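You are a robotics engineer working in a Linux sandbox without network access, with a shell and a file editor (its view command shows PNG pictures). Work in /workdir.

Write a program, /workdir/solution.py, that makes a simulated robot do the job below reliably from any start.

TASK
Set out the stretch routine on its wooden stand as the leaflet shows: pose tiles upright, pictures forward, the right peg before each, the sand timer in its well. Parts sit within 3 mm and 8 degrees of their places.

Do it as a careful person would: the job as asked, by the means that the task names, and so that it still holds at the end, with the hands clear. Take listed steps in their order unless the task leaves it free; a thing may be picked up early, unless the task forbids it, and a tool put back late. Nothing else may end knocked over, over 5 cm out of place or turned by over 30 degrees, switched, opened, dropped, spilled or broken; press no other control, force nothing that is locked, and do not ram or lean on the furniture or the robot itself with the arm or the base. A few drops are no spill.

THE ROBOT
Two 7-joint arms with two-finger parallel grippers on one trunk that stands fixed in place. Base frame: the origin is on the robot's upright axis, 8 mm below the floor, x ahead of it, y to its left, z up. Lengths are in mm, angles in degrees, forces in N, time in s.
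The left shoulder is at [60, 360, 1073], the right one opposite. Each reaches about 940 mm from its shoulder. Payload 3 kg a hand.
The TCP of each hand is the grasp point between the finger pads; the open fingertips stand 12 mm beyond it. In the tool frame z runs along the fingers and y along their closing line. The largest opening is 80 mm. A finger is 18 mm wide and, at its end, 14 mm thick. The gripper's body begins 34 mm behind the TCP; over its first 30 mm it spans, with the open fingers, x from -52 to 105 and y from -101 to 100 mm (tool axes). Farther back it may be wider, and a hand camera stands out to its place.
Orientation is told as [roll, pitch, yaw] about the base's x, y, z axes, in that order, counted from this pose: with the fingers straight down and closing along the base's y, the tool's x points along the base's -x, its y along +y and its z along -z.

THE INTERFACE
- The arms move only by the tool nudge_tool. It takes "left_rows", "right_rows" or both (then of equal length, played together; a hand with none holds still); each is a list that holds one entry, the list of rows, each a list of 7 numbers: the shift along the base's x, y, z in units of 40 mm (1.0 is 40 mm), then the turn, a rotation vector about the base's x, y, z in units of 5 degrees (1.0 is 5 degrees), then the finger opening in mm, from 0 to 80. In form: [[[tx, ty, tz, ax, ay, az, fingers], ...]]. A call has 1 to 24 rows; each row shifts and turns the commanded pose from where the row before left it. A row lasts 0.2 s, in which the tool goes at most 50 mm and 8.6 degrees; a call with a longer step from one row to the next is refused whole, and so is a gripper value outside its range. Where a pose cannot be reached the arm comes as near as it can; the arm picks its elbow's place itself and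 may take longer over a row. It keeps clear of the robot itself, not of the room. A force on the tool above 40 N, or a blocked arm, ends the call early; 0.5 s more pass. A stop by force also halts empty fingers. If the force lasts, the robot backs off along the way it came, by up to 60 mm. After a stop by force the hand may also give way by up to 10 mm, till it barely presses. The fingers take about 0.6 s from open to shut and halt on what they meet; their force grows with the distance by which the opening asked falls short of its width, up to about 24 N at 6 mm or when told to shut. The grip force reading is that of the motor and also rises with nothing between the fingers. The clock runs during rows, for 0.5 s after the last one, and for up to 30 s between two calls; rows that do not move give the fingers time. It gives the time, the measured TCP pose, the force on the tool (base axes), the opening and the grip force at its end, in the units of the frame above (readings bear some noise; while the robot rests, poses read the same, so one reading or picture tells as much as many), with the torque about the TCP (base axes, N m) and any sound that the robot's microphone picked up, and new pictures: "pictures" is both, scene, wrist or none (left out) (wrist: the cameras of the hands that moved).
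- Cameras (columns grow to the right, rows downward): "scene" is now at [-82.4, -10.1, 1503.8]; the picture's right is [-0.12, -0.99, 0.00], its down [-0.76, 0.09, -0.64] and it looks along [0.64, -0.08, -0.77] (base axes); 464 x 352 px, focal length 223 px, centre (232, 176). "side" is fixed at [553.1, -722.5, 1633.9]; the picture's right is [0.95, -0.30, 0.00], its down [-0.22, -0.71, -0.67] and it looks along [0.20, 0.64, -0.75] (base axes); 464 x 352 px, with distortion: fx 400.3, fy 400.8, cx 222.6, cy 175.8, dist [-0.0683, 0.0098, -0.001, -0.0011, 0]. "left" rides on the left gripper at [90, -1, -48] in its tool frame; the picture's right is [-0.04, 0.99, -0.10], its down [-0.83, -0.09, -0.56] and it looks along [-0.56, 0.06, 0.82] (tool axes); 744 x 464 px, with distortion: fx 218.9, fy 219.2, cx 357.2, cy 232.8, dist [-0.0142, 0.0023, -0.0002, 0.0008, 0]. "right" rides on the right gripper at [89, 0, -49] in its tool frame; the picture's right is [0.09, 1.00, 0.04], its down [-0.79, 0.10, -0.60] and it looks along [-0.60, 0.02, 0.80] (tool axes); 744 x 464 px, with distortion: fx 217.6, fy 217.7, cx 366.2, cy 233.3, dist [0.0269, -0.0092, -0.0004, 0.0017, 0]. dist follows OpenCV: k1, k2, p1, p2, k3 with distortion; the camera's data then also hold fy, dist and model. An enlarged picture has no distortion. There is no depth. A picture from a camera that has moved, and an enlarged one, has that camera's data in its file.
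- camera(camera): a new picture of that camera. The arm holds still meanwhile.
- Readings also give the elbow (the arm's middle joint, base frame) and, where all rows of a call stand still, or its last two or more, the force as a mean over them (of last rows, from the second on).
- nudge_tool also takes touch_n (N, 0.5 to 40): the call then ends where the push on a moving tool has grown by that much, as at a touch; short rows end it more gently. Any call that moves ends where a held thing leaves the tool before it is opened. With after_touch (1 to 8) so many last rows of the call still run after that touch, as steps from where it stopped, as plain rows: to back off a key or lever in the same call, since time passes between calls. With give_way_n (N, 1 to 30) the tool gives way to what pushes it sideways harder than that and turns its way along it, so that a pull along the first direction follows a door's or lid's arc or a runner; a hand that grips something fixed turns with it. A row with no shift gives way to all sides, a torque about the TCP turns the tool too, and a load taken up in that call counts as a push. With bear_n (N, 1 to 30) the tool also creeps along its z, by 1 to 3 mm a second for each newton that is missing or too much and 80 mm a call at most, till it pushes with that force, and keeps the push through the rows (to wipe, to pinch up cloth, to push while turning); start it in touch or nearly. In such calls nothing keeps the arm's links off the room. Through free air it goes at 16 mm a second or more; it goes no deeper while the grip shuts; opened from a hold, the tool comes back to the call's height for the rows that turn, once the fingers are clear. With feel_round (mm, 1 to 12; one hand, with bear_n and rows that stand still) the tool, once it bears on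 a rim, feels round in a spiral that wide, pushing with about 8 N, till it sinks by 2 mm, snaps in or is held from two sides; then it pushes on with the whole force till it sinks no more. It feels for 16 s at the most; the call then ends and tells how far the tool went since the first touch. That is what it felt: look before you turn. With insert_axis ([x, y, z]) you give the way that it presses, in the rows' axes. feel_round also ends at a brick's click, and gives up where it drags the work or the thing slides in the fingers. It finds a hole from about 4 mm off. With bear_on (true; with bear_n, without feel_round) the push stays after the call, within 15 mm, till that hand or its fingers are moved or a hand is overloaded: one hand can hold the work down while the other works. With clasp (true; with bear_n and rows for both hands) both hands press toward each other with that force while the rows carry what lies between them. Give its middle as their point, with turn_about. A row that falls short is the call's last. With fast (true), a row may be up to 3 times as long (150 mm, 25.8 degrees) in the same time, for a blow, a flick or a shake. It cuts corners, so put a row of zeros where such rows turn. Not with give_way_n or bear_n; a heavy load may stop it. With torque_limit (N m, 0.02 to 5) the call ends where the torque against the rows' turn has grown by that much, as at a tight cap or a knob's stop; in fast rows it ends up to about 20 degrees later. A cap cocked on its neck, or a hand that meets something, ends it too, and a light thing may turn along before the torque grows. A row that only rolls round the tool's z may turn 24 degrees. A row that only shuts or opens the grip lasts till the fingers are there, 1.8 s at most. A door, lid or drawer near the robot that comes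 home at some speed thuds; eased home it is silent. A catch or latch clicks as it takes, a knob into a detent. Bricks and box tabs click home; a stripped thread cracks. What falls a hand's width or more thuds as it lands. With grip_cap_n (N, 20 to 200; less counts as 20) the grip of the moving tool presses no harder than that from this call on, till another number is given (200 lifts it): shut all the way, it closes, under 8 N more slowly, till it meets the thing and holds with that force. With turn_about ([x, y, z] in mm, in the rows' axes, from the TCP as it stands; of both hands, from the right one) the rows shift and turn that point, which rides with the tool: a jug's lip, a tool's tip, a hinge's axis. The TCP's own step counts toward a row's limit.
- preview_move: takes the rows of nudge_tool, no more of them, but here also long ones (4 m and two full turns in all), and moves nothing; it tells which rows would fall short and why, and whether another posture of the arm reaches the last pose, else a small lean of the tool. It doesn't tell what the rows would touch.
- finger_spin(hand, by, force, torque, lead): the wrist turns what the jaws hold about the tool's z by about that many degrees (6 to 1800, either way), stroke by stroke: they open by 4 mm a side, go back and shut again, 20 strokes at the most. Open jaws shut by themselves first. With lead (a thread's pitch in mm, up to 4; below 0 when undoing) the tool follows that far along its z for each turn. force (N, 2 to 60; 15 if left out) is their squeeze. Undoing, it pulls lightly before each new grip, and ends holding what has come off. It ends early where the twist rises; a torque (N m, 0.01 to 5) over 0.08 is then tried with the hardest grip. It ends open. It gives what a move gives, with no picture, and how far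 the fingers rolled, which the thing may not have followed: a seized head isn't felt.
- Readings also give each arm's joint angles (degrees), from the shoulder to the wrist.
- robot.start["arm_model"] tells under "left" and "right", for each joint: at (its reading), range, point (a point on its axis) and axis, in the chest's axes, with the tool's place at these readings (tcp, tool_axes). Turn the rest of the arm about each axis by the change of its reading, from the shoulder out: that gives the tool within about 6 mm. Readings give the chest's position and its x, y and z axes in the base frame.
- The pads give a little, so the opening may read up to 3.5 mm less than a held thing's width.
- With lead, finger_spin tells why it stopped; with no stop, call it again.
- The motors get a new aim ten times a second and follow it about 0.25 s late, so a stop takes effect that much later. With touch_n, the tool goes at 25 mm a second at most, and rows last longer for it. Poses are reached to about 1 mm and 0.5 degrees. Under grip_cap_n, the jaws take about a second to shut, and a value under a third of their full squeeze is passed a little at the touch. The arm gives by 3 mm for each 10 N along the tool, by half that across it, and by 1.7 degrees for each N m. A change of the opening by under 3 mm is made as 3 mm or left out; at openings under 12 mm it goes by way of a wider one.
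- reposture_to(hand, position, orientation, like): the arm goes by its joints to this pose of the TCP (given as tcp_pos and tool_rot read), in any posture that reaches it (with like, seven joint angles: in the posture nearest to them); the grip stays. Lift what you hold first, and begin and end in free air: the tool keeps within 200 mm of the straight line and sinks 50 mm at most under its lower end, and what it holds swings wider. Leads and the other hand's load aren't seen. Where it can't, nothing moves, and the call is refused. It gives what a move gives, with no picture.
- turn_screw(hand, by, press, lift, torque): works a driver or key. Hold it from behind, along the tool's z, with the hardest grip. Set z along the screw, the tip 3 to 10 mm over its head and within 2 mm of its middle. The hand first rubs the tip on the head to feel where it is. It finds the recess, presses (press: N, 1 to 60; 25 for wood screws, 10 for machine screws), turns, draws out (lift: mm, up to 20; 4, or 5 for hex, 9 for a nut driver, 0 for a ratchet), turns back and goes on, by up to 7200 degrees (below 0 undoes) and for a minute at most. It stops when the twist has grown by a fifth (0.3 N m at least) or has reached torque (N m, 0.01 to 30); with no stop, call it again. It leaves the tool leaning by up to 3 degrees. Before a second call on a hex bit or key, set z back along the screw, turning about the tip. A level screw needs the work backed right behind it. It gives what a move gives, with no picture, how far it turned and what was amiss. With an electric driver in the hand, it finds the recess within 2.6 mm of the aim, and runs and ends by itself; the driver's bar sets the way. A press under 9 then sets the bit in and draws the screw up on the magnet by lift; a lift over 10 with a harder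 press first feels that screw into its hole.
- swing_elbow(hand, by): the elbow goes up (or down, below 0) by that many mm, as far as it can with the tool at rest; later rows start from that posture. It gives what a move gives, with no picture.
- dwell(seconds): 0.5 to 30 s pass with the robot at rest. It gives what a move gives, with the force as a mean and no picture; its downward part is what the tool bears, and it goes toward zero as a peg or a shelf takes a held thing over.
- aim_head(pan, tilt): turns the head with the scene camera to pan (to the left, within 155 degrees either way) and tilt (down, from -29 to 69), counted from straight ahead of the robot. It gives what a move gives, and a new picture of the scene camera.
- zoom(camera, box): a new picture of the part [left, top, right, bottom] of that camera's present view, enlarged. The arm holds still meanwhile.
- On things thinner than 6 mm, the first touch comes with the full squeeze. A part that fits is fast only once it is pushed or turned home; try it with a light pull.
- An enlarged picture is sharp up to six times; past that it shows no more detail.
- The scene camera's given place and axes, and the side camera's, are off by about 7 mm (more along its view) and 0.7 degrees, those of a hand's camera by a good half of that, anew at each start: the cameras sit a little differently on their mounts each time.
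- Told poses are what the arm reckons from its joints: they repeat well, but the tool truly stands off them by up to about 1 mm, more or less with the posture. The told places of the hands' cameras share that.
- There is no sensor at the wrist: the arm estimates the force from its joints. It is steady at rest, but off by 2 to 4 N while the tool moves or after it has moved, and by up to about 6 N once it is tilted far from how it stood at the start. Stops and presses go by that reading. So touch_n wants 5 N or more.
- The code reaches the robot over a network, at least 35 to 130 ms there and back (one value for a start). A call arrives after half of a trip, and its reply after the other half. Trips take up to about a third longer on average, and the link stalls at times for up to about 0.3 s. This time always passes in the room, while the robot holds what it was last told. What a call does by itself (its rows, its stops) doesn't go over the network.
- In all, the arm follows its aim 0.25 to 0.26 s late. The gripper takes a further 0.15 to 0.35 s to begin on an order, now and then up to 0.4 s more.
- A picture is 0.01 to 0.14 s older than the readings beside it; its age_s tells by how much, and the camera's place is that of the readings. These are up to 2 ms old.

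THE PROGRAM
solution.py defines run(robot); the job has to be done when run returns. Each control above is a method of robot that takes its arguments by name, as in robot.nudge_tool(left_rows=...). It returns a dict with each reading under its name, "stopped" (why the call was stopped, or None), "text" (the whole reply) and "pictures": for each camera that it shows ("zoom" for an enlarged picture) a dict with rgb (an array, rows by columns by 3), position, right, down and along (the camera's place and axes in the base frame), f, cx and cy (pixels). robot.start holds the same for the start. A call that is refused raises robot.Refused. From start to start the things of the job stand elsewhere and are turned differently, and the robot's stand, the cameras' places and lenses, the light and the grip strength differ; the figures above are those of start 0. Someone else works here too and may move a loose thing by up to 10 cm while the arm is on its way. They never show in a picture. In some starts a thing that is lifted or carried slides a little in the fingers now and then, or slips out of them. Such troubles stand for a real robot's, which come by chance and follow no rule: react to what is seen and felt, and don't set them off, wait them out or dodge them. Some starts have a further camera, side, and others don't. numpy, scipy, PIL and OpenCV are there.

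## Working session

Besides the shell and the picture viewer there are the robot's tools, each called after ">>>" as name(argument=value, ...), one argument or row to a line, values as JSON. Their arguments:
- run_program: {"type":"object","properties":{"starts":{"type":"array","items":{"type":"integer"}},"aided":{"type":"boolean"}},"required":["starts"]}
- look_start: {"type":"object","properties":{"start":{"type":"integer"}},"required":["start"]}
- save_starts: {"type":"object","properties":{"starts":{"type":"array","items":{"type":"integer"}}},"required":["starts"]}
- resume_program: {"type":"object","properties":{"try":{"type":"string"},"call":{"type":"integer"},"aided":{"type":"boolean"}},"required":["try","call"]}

Start 0 reads:
time_s: 0.0
left_tcp_pos: [527.1, 139.8, 1113.5]
left_tool_rot: [0.0, 0.0, 0.0]
left_force: [0.0, 0.0, 0.0]
left_torque: [0.0, 0.0, 0.0]
left_width: 79.9
left_finger_force: 0.0
left_joint angles: [19.9, -7.1, 5.2, 120.3, 0.7, 66.7, 24.7]
left_elbow: [98.0, 338.0, 1396.9]
right_tcp_pos: [425.0, -377.3, 1103.1]
right_tool_rot: [0.0, -0.1, -0.1]
right_force: [0.0, 0.0, 0.0]
right_torque: [0.0, 0.0, 0.0]
right_width: 79.9
right_finger_force: 0.0
right_joint angles: [-2.1, -34.2, -0.6, 146.7, -0.3, 67.4, -2.3]
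right_elbow: [-49.0, -356.9, 1380.7]
chest position: [-0.0, -0.2, 1073.0]
chest axes: [[1.0, 0.0, 0.0], [0.0, 1.0, 0.0], [0.0, 0.0, 1.0]]
head pan, tilt: [-7.1, 50.0]
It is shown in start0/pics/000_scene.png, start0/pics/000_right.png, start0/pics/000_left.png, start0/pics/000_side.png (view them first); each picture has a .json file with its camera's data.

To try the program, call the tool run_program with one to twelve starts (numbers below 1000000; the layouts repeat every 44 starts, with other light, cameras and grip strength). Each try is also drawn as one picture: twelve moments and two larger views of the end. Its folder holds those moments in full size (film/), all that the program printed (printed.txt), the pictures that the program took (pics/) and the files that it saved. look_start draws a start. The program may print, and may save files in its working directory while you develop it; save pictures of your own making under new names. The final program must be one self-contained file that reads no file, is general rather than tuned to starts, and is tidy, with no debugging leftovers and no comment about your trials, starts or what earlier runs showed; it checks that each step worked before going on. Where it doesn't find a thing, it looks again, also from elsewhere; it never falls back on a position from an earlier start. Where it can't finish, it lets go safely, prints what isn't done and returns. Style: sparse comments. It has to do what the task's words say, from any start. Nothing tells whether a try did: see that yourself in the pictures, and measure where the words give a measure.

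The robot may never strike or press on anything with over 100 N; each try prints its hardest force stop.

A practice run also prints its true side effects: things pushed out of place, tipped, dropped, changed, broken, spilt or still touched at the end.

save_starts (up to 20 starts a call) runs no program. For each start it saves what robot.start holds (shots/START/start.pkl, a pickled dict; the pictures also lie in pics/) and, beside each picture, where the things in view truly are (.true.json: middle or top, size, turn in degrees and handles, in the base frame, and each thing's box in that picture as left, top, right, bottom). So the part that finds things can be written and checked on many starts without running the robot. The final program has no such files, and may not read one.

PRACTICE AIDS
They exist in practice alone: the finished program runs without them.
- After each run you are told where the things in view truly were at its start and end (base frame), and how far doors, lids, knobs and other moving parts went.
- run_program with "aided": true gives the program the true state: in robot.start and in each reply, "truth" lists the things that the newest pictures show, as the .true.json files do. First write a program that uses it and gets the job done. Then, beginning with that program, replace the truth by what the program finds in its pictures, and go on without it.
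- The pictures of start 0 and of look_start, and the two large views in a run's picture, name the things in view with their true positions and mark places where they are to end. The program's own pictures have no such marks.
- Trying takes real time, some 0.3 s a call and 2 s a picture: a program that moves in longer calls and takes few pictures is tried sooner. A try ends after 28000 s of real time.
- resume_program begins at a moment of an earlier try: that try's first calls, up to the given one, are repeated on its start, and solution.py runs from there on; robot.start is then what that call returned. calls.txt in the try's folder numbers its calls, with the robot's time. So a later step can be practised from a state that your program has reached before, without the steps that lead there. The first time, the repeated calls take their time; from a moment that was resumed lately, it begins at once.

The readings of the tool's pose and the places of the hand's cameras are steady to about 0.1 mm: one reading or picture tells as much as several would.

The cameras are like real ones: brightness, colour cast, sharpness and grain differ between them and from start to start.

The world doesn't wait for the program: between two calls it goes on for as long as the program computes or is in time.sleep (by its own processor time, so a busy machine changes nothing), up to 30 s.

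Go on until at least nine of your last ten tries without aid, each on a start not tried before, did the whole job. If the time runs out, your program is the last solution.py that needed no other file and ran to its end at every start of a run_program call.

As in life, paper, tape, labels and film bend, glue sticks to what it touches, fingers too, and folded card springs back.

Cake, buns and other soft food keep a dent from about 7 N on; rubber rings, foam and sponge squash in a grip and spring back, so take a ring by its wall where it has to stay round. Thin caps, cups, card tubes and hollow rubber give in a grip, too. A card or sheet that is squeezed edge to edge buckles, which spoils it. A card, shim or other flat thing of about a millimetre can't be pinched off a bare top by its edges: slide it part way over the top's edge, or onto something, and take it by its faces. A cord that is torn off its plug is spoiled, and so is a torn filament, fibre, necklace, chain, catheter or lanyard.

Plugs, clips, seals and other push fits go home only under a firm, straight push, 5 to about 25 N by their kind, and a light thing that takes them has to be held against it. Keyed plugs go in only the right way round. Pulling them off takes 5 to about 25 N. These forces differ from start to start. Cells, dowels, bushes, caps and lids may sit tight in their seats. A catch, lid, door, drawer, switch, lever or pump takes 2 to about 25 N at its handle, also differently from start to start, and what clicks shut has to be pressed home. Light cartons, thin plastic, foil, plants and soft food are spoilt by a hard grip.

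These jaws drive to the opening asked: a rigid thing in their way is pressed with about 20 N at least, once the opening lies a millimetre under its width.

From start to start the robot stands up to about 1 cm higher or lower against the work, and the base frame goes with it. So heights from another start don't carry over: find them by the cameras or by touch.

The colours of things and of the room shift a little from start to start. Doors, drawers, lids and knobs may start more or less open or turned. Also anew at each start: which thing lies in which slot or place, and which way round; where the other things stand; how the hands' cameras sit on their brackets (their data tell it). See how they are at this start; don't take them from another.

```bash
cd /workdir; ls -laR . | head -50; cat start0/pics/*.json; nproc; python3 -V; free -g
```

```text
.:
total 16
drwxr-xr-x  4 agent agent 4096 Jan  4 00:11 .
drwxr-xr-x 22 root  root  4096 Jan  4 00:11 ..
drwxr-xr-x  2 agent agent 4096 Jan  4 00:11 pics
drwxr-xr-x  3 agent agent 4096 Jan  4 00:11 start0

./pics:
total 8
drwxr-xr-x 2 agent agent 4096 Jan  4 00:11 .
drwxr-xr-x 4 agent agent 4096 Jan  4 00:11 ..

./start0:
total 12
drwxr-xr-x 3 agent agent 4096 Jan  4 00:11 .
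drwxr-xr-x 4 agent agent 4096 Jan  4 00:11 ..
drwxr-xr-x 2 agent agent 4096 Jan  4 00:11 pics

./start0/pics:
total 1420
drwxr-xr-x 2 agent agent   4096 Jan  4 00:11 .
drwxr-xr-x 3 agent agent   4096 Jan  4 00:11 ..
-rw-r--r-- 1 agent agent    273 Jan  1  1970 000_left.json
-rw-r--r-- 1 agent agent 454330 Jan  1  1970 000_left.png
-rw-r--r-- 1 agent agent    277 Jan  1  1970 000_right.json
-rw-r--r-- 1 agent agent 417879 Jan  1  1970 000_right.png
-rw-r--r-- 1 agent agent    197 Jan  1  1970 000_scene.json
-rw-r--r-- 1 agent agent 259769 Jan  1  1970 000_scene.png
-rw-r--r-- 1 agent agent    274 Jan  1  1970 000_side.json
-rw-r--r-- 1 agent agent 290100 Jan  1  1970 000_side.png
{"position": [436.9, 138.5, 1162.3], "right": [0.042, 0.9937, 0.1039], "down": [0.8252, -0.093, 0.5572], "along": [0.5634, 0.0624, -0.8238], "f": 218.9, "cx": 357.2, "cy": 232.8, "fy": 219.2, "dist": [-0.0142, 0.0023, -0.0002, 0.0008, 0], "model": "radial", "age_s": 0.035}{"position": [335.4, -377.4, 1150.8], "right": [-0.0888, 0.9953, -0.0391], "down": [0.7915, 0.0944, 0.6039], "along": [0.6048, 0.0227, -0.7961], "f": 217.6, "cx": 366.2, "cy": 233.3, "fy": 217.7, "dist": [0.0269, -0.0092, -0.0004, 0.0017, 0], "model": "radial", "age_s": 0.036}{"position": [-82.4, -10.1, 1503.8], "right": [-0.1228, -0.9924, 0.0], "down": [-0.7608, 0.0941, -0.6421], "along": [0.6373, -0.0789, -0.7666], "f": 223.1, "cx": 232.0, "cy": 176.0, "age_s": 0.043}{"position": [553.1, -722.5, 1633.9], "right": [0.9542, -0.2993, 0.0], "down": [-0.223, -0.711, -0.6669], "along": [0.1996, 0.6364, -0.7451], "f": 400.3, "cx": 222.6, "cy": 175.8, "fy": 400.8, "dist": [-0.0683, 0.0098, -0.001, -0.0011, 0], "model": "radial", "age_s": 0.056}2
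Python 3.13.15
               total        used        free      shared  buff/cache   available
Mem:               3           0           3           0           0           3
Swap:              0           0           0
```

View /workdir/start0/pics/000_scene.png

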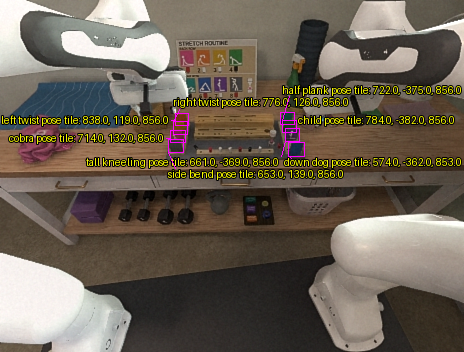

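View /workdir/start0/pics/000_right.png

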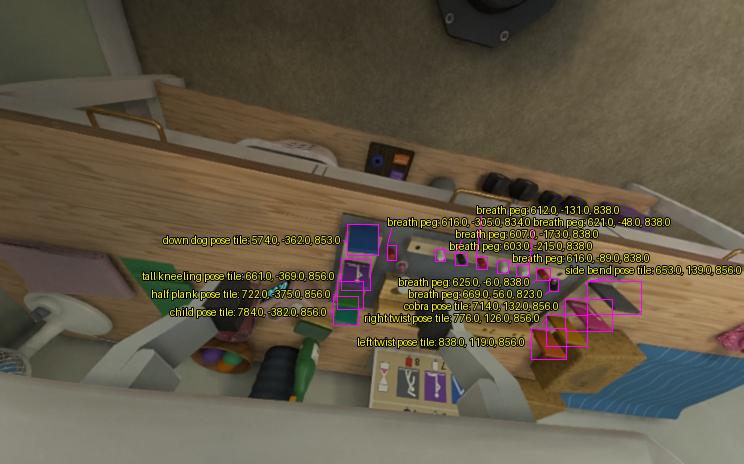

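View /workdir/start0/pics/000_left.png

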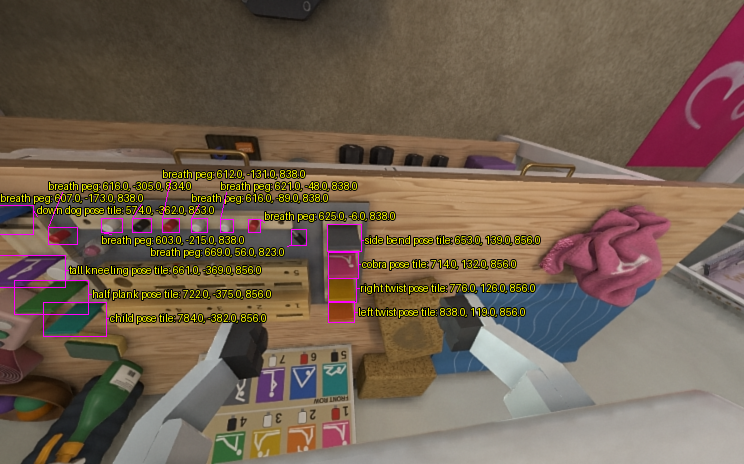

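View /workdir/start0/pics/000_side.png

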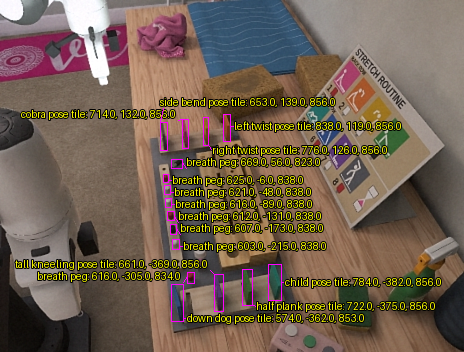

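>>> save_starts(
  starts=[0,1,2,3,4,5,6,7,8,9,10,11,12,13,14,15,16,17,18,19],
)

```text
shots/0: start.pkl, pics/000_scene.true.json, pics/000_right.true.json, pics/000_left.true.json, pics/000_side.true.json
shots/1: start.pkl, pics/000_scene.true.json, pics/000_right.true.json, pics/000_left.true.json, pics/000_side.true.json
shots/2: start.pkl, pics/000_scene.true.json, pics/000_right.true.json, pics/000_left.true.json, pics/000_side.true.json
shots/3: start.pkl, pics/000_scene.true.json, pics/000_right.true.json, pics/000_left.true.json, pics/000_side.true.json
shots/4: start.pkl, pics/000_scene.true.json, pics/000_right.true.json, pics/000_left.true.json, pics/000_side.true.json
shots/5: start.pkl, pics/000_scene.true.json, pics/000_right.true.json, pics/000_left.true.json, pics/000_side.true.json
shots/6: start.pkl, pics/000_scene.true.json, pics/000_right.true.json, pics/000_left.true.json, pics/000_side.true.json
shots/7: start.pkl, pics/000_scene.true.json, pics/000_right.true.json, pics/000_left.true.json, pics/000_side.true.json
shots/8: start.pkl, pics/000_scene.true.json, pics/000_right.true.json, pics/000_left.true.json, pics/000_side.true.json
shots/9: start.pkl, pics/000_scene.true.json, pics/000_right.true.json, pics/000_left.true.json, pics/000_side.true.json
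shots/10: start.pkl, pics/000_scene.true.json, pics/000_right.true.json, pics/000_left.true.json, pics/000_side.true.json
shots/11: start.pkl, pics/000_scene.true.json, pics/000_right.true.json, pics/000_left.true.json, pics/000_side.true.json
shots/12: start.pkl, pics/000_scene.true.json, pics/000_right.true.json, pics/000_left.true.json, pics/000_side.true.json
shots/13: start.pkl, pics/000_scene.true.json, pics/000_right.true.json, pics/000_left.true.json, pics/000_side.true.json
shots/14: start.pkl, pics/000_scene.true.json, pics/000_right.true.json, pics/000_left.true.json, pics/000_side.true.json
shots/15: start.pkl, pics/000_scene.true.json, pics/000_right.true.json, pics/000_left.true.json, pics/000_side.true.json
shots/16: start.pkl, pics/000_scene.true.json, pics/000_right.true.json, pics/000_left.true.json, pics/000_side.true.json
shots/17: start.pkl, pics/000_scene.true.json, pics/000_right.true.json, pics/000_left.true.json, pics/000_side.true.json
shots/18: start.pkl, pics/000_scene.true.json, pics/000_right.true.json, pics/000_left.true.json, pics/000_side.true.json
shots/19: start.pkl, pics/000_scene.true.json, pics/000_right.true.json, pics/000_left.true.json, pics/000_side.true.json
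```

>>> look_start(
  start=1,
)

```text
time_s: 0.0
left_tcp_pos: [484.3, 192.1, 1114.3]
left_tool_rot: [0.0, 0.0, 0.1]
left_force: [0.0, 0.0, 0.0]
left_torque: [0.0, 0.0, 0.0]
left_width: 80.1
left_finger_force: 0.1
left_joint angles: [11.7, -17.8, 9.0, 131.1, 3.0, 66.5, 19.2]
left_elbow: [39.0, 351.0, 1399.0]
right_tcp_pos: [565.4, -282.0, 1095.6]
right_tool_rot: [0.0, 0.0, 0.0]
right_force: [0.0, 0.0, 0.0]
right_torque: [0.0, 0.0, 0.0]
right_width: 80.1
right_finger_force: 0.0
right_joint angles: [5.3, -7.2, 3.3, 123.2, 0.5, 64.0, 8.4]
right_elbow: [101.0, -350.9, 1397.0]
chest position: [-0.0, -0.2, 1073.0]
chest axes: [[1.0, 0.0, 0.0], [0.0, 1.0, 0.0], [0.0, 0.0, 1.0]]
head pan, tilt: [-0.7, 42.8]
pictures: runs/002_start1/pics/000_scene.png, runs/002_start1/pics/000_right.png, runs/002_start1/pics/000_left.png, runs/002_start1/pics/000_side.png
```

```bash
cd /workdir; ls -R shots/0; for f in shots/0/pics/*.true.json; do echo $f; python3 -c "
import json,sys
d=json.load(open('$f'))
print(type(d))
if isinstance(d,dict):
  for k,v in d.items():
    if isinstance(v,list):
      print(k)
      for x in v: print('  ',x)
    else: print(k,v)
else:
  for x in d: print(x)
"; done; python3 -c "
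import pickle
d=pickle.load(open('shots/0/start.pkl','rb'))
for k,v in d.items():
    if k!='pictures': print(k,v)
print({k:{a:(b if a!='rgb' else b.shape) for a,b in v.items()} for k,v in d['pictures'].items()})
"
```

```text
shots/0:
pics
start.pkl

shots/0/pics:
000_left.json
000_left.png
000_left.true.json
000_right.json
000_right.png
000_right.true.json
000_scene.json
000_scene.png
000_scene.true.json
000_side.json
000_side.png
000_side.true.json
shots/0/pics/000_left.true.json
<class 'dict'>
time_s 0.0
things
   {'name': 'cobra pose tile', 'centre': [714.0, 132.0, 856.0], 'size': [52.0, 8.0, 72.0], 'yaw': -96.0, 'tilt': 0, 'foot_top_z': [820.0, 892.0], 'box': [328, 252, 358, 278]}
   {'name': 'left twist pose tile', 'centre': [838.0, 119.0, 856.0], 'size': [52.0, 8.0, 72.0], 'yaw': 84.0, 'tilt': 0, 'foot_top_z': [820.0, 892.0], 'box': [328, 301, 354, 322]}
   {'name': 'right twist pose tile', 'centre': [776.0, 126.0, 856.0], 'size': [52.0, 8.0, 72.0], 'yaw': 84.0, 'tilt': 0, 'foot_top_z': [820.0, 892.0], 'box': [328, 278, 356, 302]}
   {'name': 'half plank pose tile', 'centre': [722.0, -375.0, 856.0], 'size': [52.0, 8.0, 72.0], 'yaw': 84.0, 'tilt': 0, 'foot_top_z': [820.0, 892.0], 'box': [14, 280, 88, 314]}
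   {'name': 'child pose tile', 'centre': [784.0, -382.0, 856.0], 'size': [52.0, 8.0, 72.0], 'yaw': 84.0, 'tilt': 0, 'foot_top_z': [820.0, 892.0], 'box': [43, 302, 106, 336]}
   {'name': 'down dog pose tile', 'centre': [574.0, -362.0, 853.0], 'size': [52.0, 8.0, 72.0], 'yaw': 91.0, 'tilt': 0, 'foot_top_z': [817.0, 889.0], 'box': [-28, 205, 33, 234]}
   {'name': 'tall kneeling pose tile', 'centre': [661.0, -369.0, 856.0], 'size': [52.0, 8.0, 72.0], 'yaw': -96.0, 'tilt': 0, 'foot_top_z': [820.0, 892.0], 'box': [-20, 255, 65, 287]}
   {'name': 'side bend pose tile', 'centre': [653.0, 139.0, 856.0], 'size': [52.0, 8.0, 72.0], 'yaw': 85.0, 'tilt': 0, 'foot_top_z': [820.0, 892.0], 'box': [327, 224, 361, 251]}
   {'name': 'breath peg', 'centre': [625.0, -6.0, 838.0], 'size': [14.0, 14.0, 34.0], 'yaw': -96.0, 'tilt': 0, 'foot_top_z': [821.0, 855.0], 'box': [248, 219, 260, 232]}
   {'name': 'breath peg', 'centre': [616.0, -89.0, 838.0], 'size': [14.0, 14.0, 34.0], 'yaw': -96.0, 'tilt': 0, 'foot_top_z': [821.0, 855.0], 'box': [191, 218, 207, 232]}
   {'name': 'breath peg', 'centre': [603.0, -215.0, 838.0], 'size': [14.0, 14.0, 34.0], 'yaw': -96.0, 'tilt': 0, 'foot_top_z': [821.0, 855.0], 'box': [101, 218, 122, 232]}
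   {'name': 'breath peg', 'centre': [669.0, 56.0, 823.0], 'size': [14.0, 14.0, 34.0], 'yaw': 119.0, 'tilt': 90, 'foot_top_z': [815.0, 832.0], 'box': [291, 229, 306, 245]}
   {'name': 'breath peg', 'centre': [607.0, -173.0, 838.0], 'size': [14.0, 14.0, 34.0], 'yaw': 174.0, 'tilt': 0, 'foot_top_z': [821.0, 855.0], 'box': [132, 218, 151, 232]}
   {'name': 'breath peg', 'centre': [616.0, -305.0, 834.0], 'size': [14.0, 14.0, 34.0], 'yaw': 172.0, 'tilt': 0, 'foot_top_z': [817.0, 851.0], 'box': [48, 227, 77, 244]}
   {'name': 'breath peg', 'centre': [621.0, -48.0, 838.0], 'size': [14.0, 14.0, 34.0], 'yaw': -96.0, 'tilt': 0, 'foot_top_z': [821.0, 855.0], 'box': [220, 219, 233, 232]}
   {'name': 'breath peg', 'centre': [612.0, -131.0, 838.0], 'size': [14.0, 14.0, 34.0], 'yaw': 99.0, 'tilt': 0, 'foot_top_z': [821.0, 855.0], 'box': [162, 218, 179, 232]}
shots/0/pics/000_right.true.json
<class 'dict'>
time_s 0.0
things
   {'name': 'cobra pose tile', 'centre': [714.0, 132.0, 856.0], 'size': [52.0, 8.0, 72.0], 'yaw': -96.0, 'tilt': 0, 'foot_top_z': [820.0, 892.0], 'box': [565, 299, 612, 331]}
   {'name': 'left twist pose tile', 'centre': [838.0, 119.0, 856.0], 'size': [52.0, 8.0, 72.0], 'yaw': 84.0, 'tilt': 0, 'foot_top_z': [820.0, 892.0], 'box': [531, 328, 566, 359]}
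   {'name': 'right twist pose tile', 'centre': [776.0, 126.0, 856.0], 'size': [52.0, 8.0, 72.0], 'yaw': 84.0, 'tilt': 0, 'foot_top_z': [820.0, 892.0], 'box': [546, 315, 587, 346]}
   {'name': 'half plank pose tile', 'centre': [722.0, -375.0, 856.0], 'size': [52.0, 8.0, 72.0], 'yaw': 84.0, 'tilt': 0, 'foot_top_z': [820.0, 892.0], 'box': [337, 281, 363, 309]}
   {'name': 'child pose tile', 'centre': [784.0, -382.0, 856.0], 'size': [52.0, 8.0, 72.0], 'yaw': 84.0, 'tilt': 0, 'foot_top_z': [820.0, 892.0], 'box': [333, 296, 358, 325]}
   {'name': 'down dog pose tile', 'centre': [574.0, -362.0, 853.0], 'size': [52.0, 8.0, 72.0], 'yaw': 91.0, 'tilt': 0, 'foot_top_z': [817.0, 889.0], 'box': [347, 224, 378, 255]}
   {'name': 'tall kneeling pose tile', 'centre': [661.0, -369.0, 856.0], 'size': [52.0, 8.0, 72.0], 'yaw': -96.0, 'tilt': 0, 'foot_top_z': [820.0, 892.0], 'box': [341, 259, 370, 290]}
   {'name': 'side bend pose tile', 'centre': [653.0, 139.0, 856.0], 'size': [52.0, 8.0, 72.0], 'yaw': 85.0, 'tilt': 0, 'foot_top_z': [820.0, 892.0], 'box': [587, 281, 641, 314]}
   {'name': 'breath peg', 'centre': [625.0, -6.0, 838.0], 'size': [14.0, 14.0, 34.0], 'yaw': -96.0, 'tilt': 0, 'foot_top_z': [821.0, 855.0], 'box': [536, 268, 550, 280]}
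   {'name': 'breath peg', 'centre': [616.0, -89.0, 838.0], 'size': [14.0, 14.0, 34.0], 'yaw': -96.0, 'tilt': 0, 'foot_top_z': [821.0, 855.0], 'box': [497, 260, 508, 273]}
   {'name': 'breath peg', 'centre': [603.0, -215.0, 838.0], 'size': [14.0, 14.0, 34.0], 'yaw': -96.0, 'tilt': 0, 'foot_top_z': [821.0, 855.0], 'box': [435, 249, 445, 261]}
   {'name': 'breath peg', 'centre': [669.0, 56.0, 823.0], 'size': [14.0, 14.0, 34.0], 'yaw': 119.0, 'tilt': 90, 'foot_top_z': [815.0, 832.0], 'box': [549, 278, 558, 291]}
   {'name': 'breath peg', 'centre': [607.0, -173.0, 838.0], 'size': [14.0, 14.0, 34.0], 'yaw': 174.0, 'tilt': 0, 'foot_top_z': [821.0, 855.0], 'box': [455, 253, 467, 265]}
   {'name': 'breath peg', 'centre': [616.0, -305.0, 834.0], 'size': [14.0, 14.0, 34.0], 'yaw': 172.0, 'tilt': 0, 'foot_top_z': [817.0, 851.0], 'box': [387, 245, 396, 260]}
   {'name': 'breath peg', 'centre': [621.0, -48.0, 838.0], 'size': [14.0, 14.0, 34.0], 'yaw': -96.0, 'tilt': 0, 'foot_top_z': [821.0, 855.0], 'box': [516, 264, 529, 276]}
   {'name': 'breath peg', 'centre': [612.0, -131.0, 838.0], 'size': [14.0, 14.0, 34.0], 'yaw': 99.0, 'tilt': 0, 'foot_top_z': [821.0, 855.0], 'box': [476, 257, 487, 269]}
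shots/0/pics/000_scene.true.json
<class 'dict'>
time_s 0.0
things
   {'name': 'cobra pose tile', 'centre': [714.0, 132.0, 856.0], 'size': [52.0, 8.0, 72.0], 'yaw': -96.0, 'tilt': 0, 'foot_top_z': [820.0, 892.0], 'box': [170, 130, 185, 142]}
   {'name': 'left twist pose tile', 'centre': [838.0, 119.0, 856.0], 'size': [52.0, 8.0, 72.0], 'yaw': 84.0, 'tilt': 0, 'foot_top_z': [820.0, 892.0], 'box': [175, 113, 188, 125]}
   {'name': 'right twist pose tile', 'centre': [776.0, 126.0, 856.0], 'size': [52.0, 8.0, 72.0], 'yaw': 84.0, 'tilt': 0, 'foot_top_z': [820.0, 892.0], 'box': [173, 121, 187, 134]}
   {'name': 'half plank pose tile', 'centre': [722.0, -375.0, 856.0], 'size': [52.0, 8.0, 72.0], 'yaw': 84.0, 'tilt': 0, 'foot_top_z': [820.0, 892.0], 'box': [282, 120, 296, 132]}
   {'name': 'child pose tile', 'centre': [784.0, -382.0, 856.0], 'size': [52.0, 8.0, 72.0], 'yaw': 84.0, 'tilt': 0, 'foot_top_z': [820.0, 892.0], 'box': [280, 112, 294, 124]}
   {'name': 'down dog pose tile', 'centre': [574.0, -362.0, 853.0], 'size': [52.0, 8.0, 72.0], 'yaw': 91.0, 'tilt': 0, 'foot_top_z': [817.0, 889.0], 'box': [288, 142, 304, 156]}
   {'name': 'tall kneeling pose tile', 'centre': [661.0, -369.0, 856.0], 'size': [52.0, 8.0, 72.0], 'yaw': -96.0, 'tilt': 0, 'foot_top_z': [820.0, 892.0], 'box': [285, 128, 299, 141]}
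   {'name': 'side bend pose tile', 'centre': [653.0, 139.0, 856.0], 'size': [52.0, 8.0, 72.0], 'yaw': 85.0, 'tilt': 0, 'foot_top_z': [820.0, 892.0], 'box': [168, 139, 183, 152]}
   {'name': 'breath peg', 'centre': [625.0, -6.0, 838.0], 'size': [14.0, 14.0, 34.0], 'yaw': -96.0, 'tilt': 0, 'foot_top_z': [821.0, 855.0]}
   {'name': 'breath peg', 'centre': [616.0, -89.0, 838.0], 'size': [14.0, 14.0, 34.0], 'yaw': -96.0, 'tilt': 0, 'foot_top_z': [821.0, 855.0]}
   {'name': 'breath peg', 'centre': [603.0, -215.0, 838.0], 'size': [14.0, 14.0, 34.0], 'yaw': -96.0, 'tilt': 0, 'foot_top_z': [821.0, 855.0]}
   {'name': 'breath peg', 'centre': [669.0, 56.0, 823.0], 'size': [14.0, 14.0, 34.0], 'yaw': 119.0, 'tilt': 90, 'foot_top_z': [815.0, 832.0]}
   {'name': 'breath peg', 'centre': [607.0, -173.0, 838.0], 'size': [14.0, 14.0, 34.0], 'yaw': 174.0, 'tilt': 0, 'foot_top_z': [821.0, 855.0]}
   {'name': 'breath peg', 'centre': [616.0, -305.0, 834.0], 'size': [14.0, 14.0, 34.0], 'yaw': 172.0, 'tilt': 0, 'foot_top_z': [817.0, 851.0]}
   {'name': 'breath peg', 'centre': [621.0, -48.0, 838.0], 'size': [14.0, 14.0, 34.0], 'yaw': -96.0, 'tilt': 0, 'foot_top_z': [821.0, 855.0]}
   {'name': 'breath peg', 'centre': [612.0, -131.0, 838.0], 'size': [14.0, 14.0, 34.0], 'yaw': 99.0, 'tilt': 0, 'foot_top_z': [821.0, 855.0]}
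shots/0/pics/000_side.true.json
<class 'dict'>
time_s 0.0
things
   {'name': 'cobra pose tile', 'centre': [714.0, 132.0, 856.0], 'size': [52.0, 8.0, 72.0], 'yaw': -96.0, 'tilt': 0, 'foot_top_z': [820.0, 892.0], 'box': [182, 119, 188, 148]}
   {'name': 'left twist pose tile', 'centre': [838.0, 119.0, 856.0], 'size': [52.0, 8.0, 72.0], 'yaw': 84.0, 'tilt': 0, 'foot_top_z': [820.0, 892.0], 'box': [223, 114, 230, 141]}
   {'name': 'right twist pose tile', 'centre': [776.0, 126.0, 856.0], 'size': [52.0, 8.0, 72.0], 'yaw': 84.0, 'tilt': 0, 'foot_top_z': [820.0, 892.0], 'box': [203, 117, 208, 145]}
   {'name': 'half plank pose tile', 'centre': [722.0, -375.0, 856.0], 'size': [52.0, 8.0, 72.0], 'yaw': 84.0, 'tilt': 0, 'foot_top_z': [820.0, 892.0], 'box': [242, 269, 252, 305]}
   {'name': 'child pose tile', 'centre': [784.0, -382.0, 856.0], 'size': [52.0, 8.0, 72.0], 'yaw': 84.0, 'tilt': 0, 'foot_top_z': [820.0, 892.0], 'box': [268, 264, 281, 300]}
   {'name': 'down dog pose tile', 'centre': [574.0, -362.0, 853.0], 'size': [52.0, 8.0, 72.0], 'yaw': 91.0, 'tilt': 0, 'foot_top_z': [817.0, 889.0], 'box': [171, 284, 183, 321]}
   {'name': 'tall kneeling pose tile', 'centre': [661.0, -369.0, 856.0], 'size': [52.0, 8.0, 72.0], 'yaw': -96.0, 'tilt': 0, 'foot_top_z': [820.0, 892.0], 'box': [214, 274, 223, 311]}
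   {'name': 'side bend pose tile', 'centre': [653.0, 139.0, 856.0], 'size': [52.0, 8.0, 72.0], 'yaw': 85.0, 'tilt': 0, 'foot_top_z': [820.0, 892.0], 'box': [160, 122, 167, 150]}
   {'name': 'breath peg', 'centre': [625.0, -6.0, 838.0], 'size': [14.0, 14.0, 34.0], 'yaw': -96.0, 'tilt': 0, 'foot_top_z': [821.0, 855.0], 'box': [163, 174, 168, 182]}
   {'name': 'breath peg', 'centre': [616.0, -89.0, 838.0], 'size': [14.0, 14.0, 34.0], 'yaw': -96.0, 'tilt': 0, 'foot_top_z': [821.0, 855.0], 'box': [165, 198, 171, 207]}
   {'name': 'breath peg', 'centre': [603.0, -215.0, 838.0], 'size': [14.0, 14.0, 34.0], 'yaw': -96.0, 'tilt': 0, 'foot_top_z': [821.0, 855.0], 'box': [172, 239, 179, 249]}
   {'name': 'breath peg', 'centre': [669.0, 56.0, 823.0], 'size': [14.0, 14.0, 34.0], 'yaw': 119.0, 'tilt': 90, 'foot_top_z': [815.0, 832.0], 'box': [171, 159, 182, 168]}
   {'name': 'breath peg', 'centre': [607.0, -173.0, 838.0], 'size': [14.0, 14.0, 34.0], 'yaw': 174.0, 'tilt': 0, 'foot_top_z': [821.0, 855.0], 'box': [170, 224, 176, 234]}
   {'name': 'breath peg', 'centre': [616.0, -305.0, 834.0], 'size': [14.0, 14.0, 34.0], 'yaw': 172.0, 'tilt': 0, 'foot_top_z': [817.0, 851.0], 'box': [187, 272, 194, 283]}
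   {'name': 'breath peg', 'centre': [621.0, -48.0, 838.0], 'size': [14.0, 14.0, 34.0], 'yaw': -96.0, 'tilt': 0, 'foot_top_z': [821.0, 855.0], 'box': [164, 185, 170, 194]}
   {'name': 'breath peg', 'centre': [612.0, -131.0, 838.0], 'size': [14.0, 14.0, 34.0], 'yaw': 99.0, 'tilt': 0, 'foot_top_z': [821.0, 855.0], 'box': [167, 211, 174, 220]}
stopped None
text time_s: 0.0
left_tcp_pos: [527.1, 139.8, 1113.5]
left_tool_rot: [0.0, 0.0, 0.0]
left_force: [0.0, 0.0, 0.0]
left_torque: [0.0, 0.0, 0.0]
left_width: 79.9
left_finger_force: 0.0
left_joint angles: [19.9, -7.1, 5.2, 120.3, 0.7, 66.7, 24.7]
left_elbow: [98.0, 338.0, 1396.9]
right_tcp_pos: [425.0, -377.3, 1103.1]
right_tool_rot: [0.0, -0.1, -0.1]
right_force: [0.0, 0.0, 0.0]
right_torque: [0.0, 0.0, 0.0]
right_width: 79.9
right_finger_force: 0.0
right_joint angles: [-2.1, -34.2, -0.6, 146.7, -0.3, 67.4, -2.3]
right_elbow: [-49.0, -356.9, 1380.7]
chest position: [-0.0, -0.2, 1073.0]
chest axes: [[1.0, 0.0, 0.0], [0.0, 1.0, 0.0], [0.0, 0.0, 1.0]]
head pan, tilt: [-7.1, 50.0]
time_s 0.0
left_tcp_pos [527.1, 139.8, 1113.5]
left_tool_rot [0.0, 0.0, 0.0]
left_force [0.0, 0.0, 0.0]
left_torque [0.0, 0.0, 0.0]
left_width 79.9
left_finger_force 0.0
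left_joint angles [19.9, -7.1, 5.2, 120.3, 0.7, 66.7, 24.7]
left_elbow [98.0, 338.0, 1396.9]
right_tcp_pos [425.0, -377.3, 1103.1]
right_tool_rot [0.0, -0.1, -0.1]
right_force [0.0, 0.0, 0.0]
right_torque [0.0, 0.0, 0.0]
right_width 79.9
right_finger_force 0.0
right_joint angles [-2.1, -34.2, -0.6, 146.7, -0.3, 67.4, -2.3]
right_elbow [-49.0, -356.9, 1380.7]
chest position [-0.0, -0.2, 1073.0]
chest axes [[1.0, 0.0, 0.0], [0.0, 1.0, 0.0], [0.0, 0.0, 1.0]]
head pan, tilt [-7.1, 50.0]
arm_model {'left': {'at': [19.87, -7.05, 5.15, 120.32, 0.67, 66.75, 24.71], 'range': [[-164.0, 164.0], [-99.0, 99.0], [-164.0, 164.0], [6.0, 174.0], [-164.0, 164.0], [-33.0, 179.0], [-209.0, 119.0]], 'point': [[60.0, 360.0, 0.0], [60.0, 360.0, 0.0], [23.5, 373.2, 313.6], [97.7, 338.5, 323.7], [447.3, 176.5, 247.6], [447.3, 176.5, 247.6], [527.2, 139.8, 140.5]], 'axis': [[0.0, 0.0, -1.0], [0.3399, 0.9404, 0.0], [0.1154, -0.0417, -0.9924], [0.4224, 0.9064, 0.011], [-0.8344, 0.384, 0.3955], [0.4182, 0.9084, 0.0003], [0.0005, -0.0006, 1.0]], 'slides': [False, False, False, False, False, False, False], 'tcp': [527.1, 139.8, 40.5], 'tool_axes': [[-1.0, 0.0001, 0.0005], [0.0001, 1.0, 0.0006], [-0.0005, 0.0006, -1.0]]}, 'right': {'at': [-2.05, -34.17, -0.57, 146.68, -0.35, 67.39, -2.26], 'range': [[-164.0, 164.0], [-99.0, 99.0], [-164.0, 164.0], [6.0, 174.0], [-164.0, 164.0], [-33.0, 179.0], [-209.0, 119.0]], 'point': [[60.0, -360.0, 0.0], [60.0, -360.0, 0.0], [-117.4, -353.6, 261.5], [-49.2, -356.9, 307.8], [336.8, -373.5, 237.0], [336.8, -373.5, 237.0], [424.9, -377.2, 130.1]], 'axis': [[0.0, 0.0, 1.0], [0.0358, 0.9994, 0.0], [-0.5612, 0.0201, 0.8274], [0.044, 0.999, 0.0055], [0.923, -0.0385, -0.3829], [0.0417, 0.9991, -0.0001], [0.0017, -0.0002, -1.0]], 'slides': [False, False, False, False, False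, False, False], 'tcp': [425.1, -377.2, 30.1], 'tool_axes': [[-1.0, 0.0023, -0.0017], [0.0023, 1.0, -0.0002], [0.0017, -0.0002, -1.0]]}}
{'scene': {'position': array([ -82.4,  -10.1, 1503.8]), 'right': array([-0.1228, -0.9924,  0.    ]), 'down': array([-0.7608,  0.0941, -0.6421]), 'along': array([ 0.6373, -0.0789, -0.7666]), 'f': 223.1, 'cx': 232.0, 'cy': 176.0, 'age_s': 0.043, 'rgb': (352, 464, 3)}, 'right': {'position': array([ 335.4, -377.4, 1150.8]), 'right': array([-0.0888,  0.9953, -0.0391]), 'down': array([0.7915, 0.0944, 0.6039]), 'along': array([ 0.6048,  0.0227, -0.7961]), 'f': 217.6, 'cx': 366.2, 'cy': 233.3, 'fy': 217.7, 'dist': array([ 0.0269, -0.0092, -0.0004,  0.0017,  0.    ]), 'model': 'radial', 'age_s': 0.036, 'rgb': (464, 744, 3)}, 'left': {'position': array([ 436.9,  138.5, 1162.3]), 'right': array([0.042 , 0.9937, 0.1039]), 'down': array([ 0.8252, -0.093 ,  0.5572]), 'along': array([ 0.5634,  0.0624, -0.8238]), 'f': 218.9, 'cx': 357.2, 'cy': 232.8, 'fy': 219.2, 'dist': array([-0.0142,  0.0023, -0.0002,  0.0008,  0.    ]), 'model': 'radial', 'age_s': 0.035, 'rgb': (464, 744, 3)}, 'side': {'position': array([ 553.1, -722.5, 1633.9]), 'right': array([ 0.9542, -0.2993,  0.    ]), 'down': array([-0.223 , -0.711 , -0.6669]), 'along': array([ 0.1996,  0.6364, -0.7451]), 'f': 400.3, 'cx': 222.6, 'cy': 175.8, 'fy': 400.8, 'dist': array([-0.0683,  0.0098, -0.001 , -0.0011,  0.    ]), 'model': 'radial', 'age_s': 0.056, 'rgb': (352, 464, 3)}}
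```

View /workdir/runs/002_start1/pics/000_scene.png

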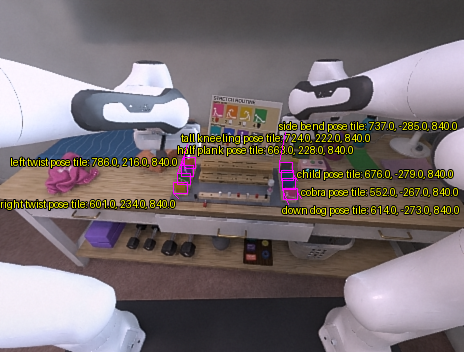

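```bash
cd /workdir; cat > solution.py <<'EOF'
import numpy as np
def run(robot):
    print(robot.start.get('truth'))
    s=robot.start
    l=np.array(s['left_tcp_pos']); r=np.array(s['right_tcp_pos'])
    L=np.array([450,450,1150]); R=np.array([450,-560,1150])
    n=10
    robot.nudge_tool(left_rows=[[list((L-l)/40/n)+[0,0,0,80]]*n], right_rows=[[list((R-r)/40/n)+[0,0,0,80]]*n])
    robot.camera(camera='scene')
    robot.zoom(camera='scene', box=[150,30,320,170])
    robot.zoom(camera='scene', box=[170,30,265,110])
    robot.zoom(camera='scene', box=[185,95,285,170])
    robot.zoom(camera='scene', box=[160,100,240,160])
    robot.zoom(camera='scene', box=[235,100,315,160])
    robot.zoom(camera='side', box=[130,100,330,340])
    robot.zoom(camera='side', box=[150,220,290,330])
    robot.zoom(camera='side', box=[140,110,280,220])
    robot.zoom(camera='side', box=[280,40,440,240])
EOF
```

```text
(no output)
```

>>> run_program(
  starts=[0],
  aided=true,
)

```text
start 0: the program ran to its end; ended at 4 s after 11 calls; force stops 0; side effects: none; picture: runs/003_start0/film.png
truly, at the start (base frame, mm): cobra pose tile middle [714.0, 132.0, 856.0], turned -96.0 degrees; left twist pose tile middle [838.0, 119.0, 856.0], turned 84.0 degrees; right twist pose tile middle [776.0, 126.0, 856.0], turned 84.0 degrees; half plank pose tile middle [722.0, -375.0, 856.0], turned 84.0 degrees; child pose tile middle [784.0, -382.0, 856.0], turned 84.0 degrees; down dog pose tile middle [574.0, -362.0, 853.0], turned 91.0 degrees; tall kneeling pose tile middle [661.0, -369.0, 856.0], turned -96.0 degrees; side bend pose tile middle [653.0, 139.0, 856.0], turned 85.0 degrees; breath peg middle [625.0, -6.0, 838.0], turned -96.0 degrees; breath peg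 middle [616.0, -89.0, 838.0], turned -96.0 degrees; breath peg middle [603.0, -215.0, 838.0], turned -96.0 degrees; breath peg middle [669.0, 56.0, 823.0], turned 119.0 degrees; breath peg middle [607.0, -173.0, 838.0], turned 174.0 degrees; breath peg middle [616.0, -305.0, 834.0], turned 172.0 degrees; breath peg middle [621.0, -48.0, 838.0], turned -96.0 degrees; breath peg middle [612.0, -131.0, 838.0], turned 99.0 degrees
truly, at the end (base frame, mm): cobra pose tile middle [714.0, 132.0, 856.0], turned -96.0 degrees; left twist pose tile middle [838.0, 119.0, 856.0], turned 84.0 degrees; right twist pose tile middle [776.0, 126.0, 856.0], turned 84.0 degrees; half plank pose tile middle [722.0, -375.0, 856.0], turned 84.0 degrees; child pose tile middle [784.0, -382.0, 856.0], turned 84.0 degrees; down dog pose tile middle [574.0, -362.0, 853.0], turned 91.0 degrees; tall kneeling pose tile middle [661.0, -369.0, 856.0], turned -96.0 degrees; side bend pose tile middle [653.0, 139.0, 856.0], turned 85.0 degrees; breath peg middle [625.0, -6.0, 838.0], turned -96.0 degrees; breath peg middle [616.0, -89.0, 838.0], turned -96.0 degrees; breath peg middle [603.0, -215.0, 838.0], turned -96.0 degrees; breath peg middle [669.0, 56.0, 823.0], turned 119.0 degrees; breath peg middle [607.0, -173.0, 838.0], turned 174.0 degrees; breath peg middle [616.0, -305.0, 834.0], turned 172.0 degrees; breath peg middle [621.0, -48.0, 838.0], turned -96.0 degrees; breath peg middle [612.0, -131.0, 838.0], turned 99.0 degrees
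[{'name': 'cobra pose tile', 'centre': [714.0, 132.0, 856.0], 'size': [52.0, 8.0, 72.0], 'yaw': -96.0, 'tilt': 0, 'foot_top_z': [820.0, 892.0]}, {'name': 'left twist pose tile', 'centre': [838.0, 119.0, 856.0], 'size': [52.0, 8.0, 72.0], 'yaw': 84.0, 'tilt': 0, 'foot_top_z': [820.0, 892.0]}, {'name': 'right twist pose tile', 'centre': [776.0, 126.0, 856.0], 'size': [52.0, 8.0, 72.0], 'yaw': 84.0, 'tilt': 0, 'foot_top_z': [820.0, 892.0]}, {'name': 'half plank pose tile', 'centre': [722.0, -375.0, 856.0], 'size': [52.0, 8.0, 72.0], 'yaw': 84.0, 'tilt': 0, 'foot_top_z': [820.0, 892.0]}, {'name': 'child pose tile', 'centre': [784.0, -382.0, 856.0], 'size': [52.0, 8.0, 72.0], 'yaw': 84.0, 'tilt': 0, 'foot_top_z': [820.0, 892.0]}, {'name': 'down dog pose tile', 'centre': [574.0, -362.0, 853.0], 'size': [52.0, 8.0, 72.0], 'yaw': 91.0, 'tilt': 0, 'foot_top_z': [817.0, 889.0]}, {'name': 'tall kneeling pose tile', 'centre': [661.0, -369.0, 856.0], 'size': [52.0, 8.0, 72.0], 'yaw': -96.0, 'tilt': 0, 'foot_top_z': [820.0, 892.0]}, {'name': 'side bend pose tile', 'centre': [653.0, 139.0, 856.0], 'size': [52.0, 8.0, 72.0], 'yaw': 85.0, 'tilt': 0, 'foot_top_z': [820.0, 892.0]}, {'name': 'breath peg', 'centre': [625.0, -6.0, 838.0], 'size': [14.0, 14.0, 34.0], 'yaw': -96.0, 'tilt': 0, 'foot_top_z': [821.0, 855.0]}, {'name': 'breath peg', 'centre': [616.0, -89.0, 838.0], 'size': [14.0, 14.0, 34.0], 'yaw': -96.0, 'tilt': 0, 'foot_top_z': [821.0, 855.0]}, {'name': 'breath peg', 'centre': [603.0, -215.0, 838.0], 'size': [14.0, 14.0, 34.0], 'yaw': -96.0, 'tilt': 0, 'foot_top_z': [821.0, 855.0]}, {'name': 'breath peg', 'centre': [669.0, 56.0, 823.0], 'size': [14.0, 14.0, 34.0], 'yaw': 119.0, 'tilt': 90, 'foot_top_z': [815.0, 832.0]}, {'name': 'breath peg', 'centre': [607.0, -173.0, 838.0], 'size':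 [14.0, 14.0, 34.0], 'yaw': 174.0, 'tilt': 0, 'foot_top_z': [821.0, 855.0]}, {'name': 'breath peg', 'centre': [616.0, -305.0, 834.0], 'size': [14.0, 14.0, 34.0], 'yaw': 172.0, 'tilt': 0, 'foot_top_z': [817.0, 851.0]}, {'name': 'breath peg', 'centre': [621.0, -48.0, 838.0], 'size': [14.0, 14.0, 34.0], 'yaw': -96.0, 'tilt': 0, 'foot_top_z': [821.0, 855.0]}, {'name': 'breath peg', 'centre': [612.0, -131.0, 838.0], 'size': [14.0, 14.0, 34.0], 'yaw': 99.0, 'tilt': 0, 'foot_top_z': [821.0, 855.0]}]
```

```bash
cd /workdir; ls -R runs/003_start0; cat runs/003_start0/calls.txt; cat runs/003_start0/pics/*zoom.json | head -c 1500; python3 -c "
from PIL import Image; import glob
for f in sorted(glob.glob('runs/003_start0/pics/*.png')): print(f, Image.open(f).size)"
```

```text
runs/003_start0:
calls.txt
film
film.png
pics
printed.txt
solution.py

runs/003_start0/film:
00_0s.png
01_0s.png
02_0s.png
03_3s.png
04_3s.png
05_3s.png
06_3s.png
07_3s.png
08_3s.png
09_4s.png
10_4s.png
11_4s.png

runs/003_start0/pics:
000_left.json
000_left.png
000_right.json
000_right.png
000_scene.json
000_scene.png
000_side.json
000_side.png
002_scene.json
002_scene.png
003_zoom.json
003_zoom.png
004_zoom.json
004_zoom.png
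005_zoom.json
005_zoom.png
006_zoom.json
006_zoom.png
007_zoom.json
007_zoom.png
008_zoom.json
008_zoom.png
009_zoom.json
009_zoom.png
010_zoom.json
010_zoom.png
011_zoom.json
011_zoom.png
1 2.8 s nudge_tool
2 2.9 s camera
3 3.1 s zoom
4 3.2 s zoom
5 3.4 s zoom
6 3.5 s zoom
7 3.7 s zoom
8 3.8 s zoom
9 3.9 s zoom
10 4.1 s zoom
11 4.3 s zoom
{"position": [-82.4, -10.1, 1503.8], "right": [-0.1228, -0.9924, 0.0], "down": [-0.7608, 0.0941, -0.6421], "along": [0.6373, -0.0788, -0.7666], "f": 560.9, "cx": 224.5, "cy": 367.1, "age_s": 0.049}{"position": [-82.4, -10.1, 1503.8], "right": [-0.1228, -0.9924, 0.0], "down": [-0.7608, 0.0941, -0.6421], "along": [0.6373, -0.0789, -0.7666], "f": 981.7, "cx": 295.8, "cy": 642.4, "age_s": 0.043}{"position": [-82.4, -10.1, 1503.8], "right": [-0.1228, -0.9924, 0.0], "down": [-0.7608, 0.0941, -0.6421], "along": [0.6373, -0.0789, -0.7666], "f": 1035.2, "cx": 218.1, "cy": 377.8, "age_s": 0.051}{"position": [-82.4, -10.1, 1503.8], "right": [-0.1228, -0.9924, 0.0], "down": [-0.7608, 0.0941, -0.6421], "along": [0.6373, -0.0789, -0.7666], "f": 1294.0, "cx": 417.6, "cy": 442.8, "age_s": 0.021}{"position": [-82.4, -10.1, 1503.8], "right": [-0.1228, -0.9924, 0.0], "down": [-0.7608, 0.0941, -0.6421], "along": [0.6373, -0.0789, -0.7666], "f": 1294.0, "cx": -17.4, "cy": 442.8, "age_s": 0.052}{"position": [553.1, -722.5, 1633.9], "right": [0.9542, -0.2993, 0.0], "down": [-0.223, -0.711, -0.6669], "along": [0.1996, 0.6364, -0.7451], "f": 583.1, "cx": 220.6, "cy": 110.9, "age_s": 0.049}{"position": [553.1, -722.5, 1633.9], "right": [0.9542, -0.2993, 0.0], "down": [-0.223, -0.711, -0.6669], "along": [0.1996, 0.6364, -0.7451], "f": 1267.4, "cx": 240.0, "cy": -140.0, "age_s": 0.036}{"position": [553.1, -722.5, 1633.9], "right": [0.9542, -0.2993, 0.0], "down":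 [-0.223, -0.711, -0.6669], "along": [0.19runs/003_start0/pics/000_left.png (744, 464)
runs/003_start0/pics/000_right.png (744, 464)
runs/003_start0/pics/000_scene.png (464, 352)
runs/003_start0/pics/000_side.png (464, 352)
runs/003_start0/pics/002_scene.png (464, 352)
runs/003_start0/pics/003_zoom.png (464, 352)
runs/003_start0/pics/004_zoom.png (464, 352)
runs/003_start0/pics/005_zoom.png (464, 352)
runs/003_start0/pics/006_zoom.png (464, 352)
runs/003_start0/pics/007_zoom.png (464, 352)
runs/003_start0/pics/008_zoom.png (464, 354)
runs/003_start0/pics/009_zoom.png (464, 354)
runs/003_start0/pics/010_zoom.png (464, 354)
runs/003_start0/pics/011_zoom.png (464, 354)
```

View /workdir/runs/003_start0/film.png

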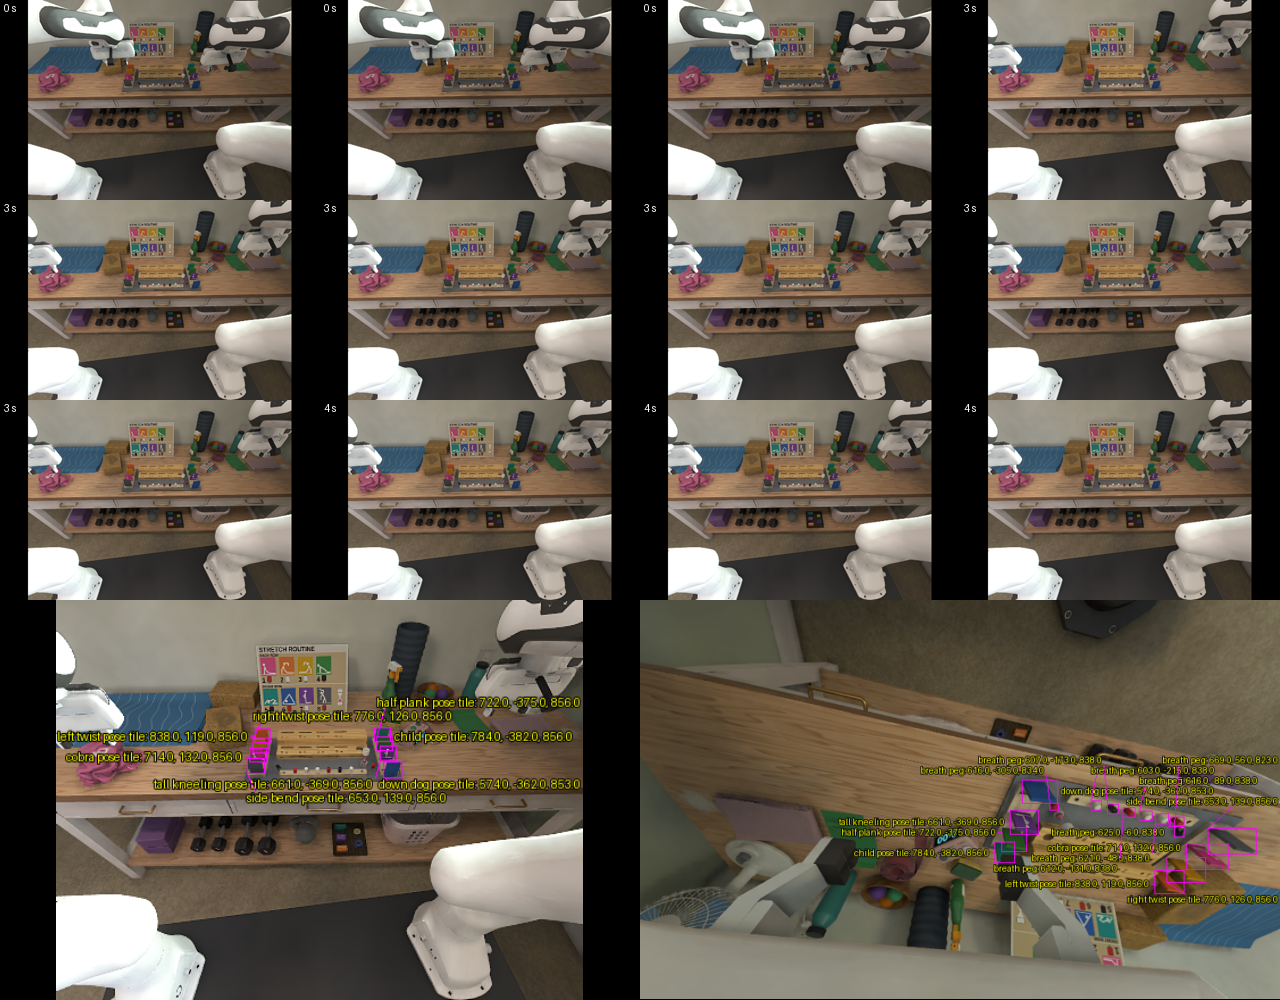

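```bash
cd /workdir; mkdir -p tmp; cat > mont.py <<'EOF'
import sys
from PIL import Image
def mont(files,out,cols=2,scale=1.0):
    ims=[Image.open(f).convert('RGB') if isinstance(f,str) else (f if isinstance(f,Image.Image) else Image.fromarray(f)) for f in files]
    ims=[i.resize((int(i.width*scale),int(i.height*scale)),Image.LANCZOS) for i in ims]
    w=max(i.width for i in ims);h=max(i.height for i in ims)
    rows=(len(ims)+cols-1)//cols
    M=Image.new('RGB',(w*cols,h*rows))
    for k,i in enumerate(ims): M.paste(i,((k%cols)*w,(k//cols)*h))
    M.save(out)
if __name__=='__main__':
    mont(sys.argv[4:],sys.argv[1],int(sys.argv[2]),float(sys.argv[3]))
EOF
python3 mont.py tmp/a.png 2 1.6 runs/003_start0/pics/00[4-7]_zoom.png; python3 mont.py tmp/b.png 2 1.6 runs/003_start0/pics/00[89]_zoom.png runs/003_start0/pics/01*_zoom.png
```

```text
(no output)
```

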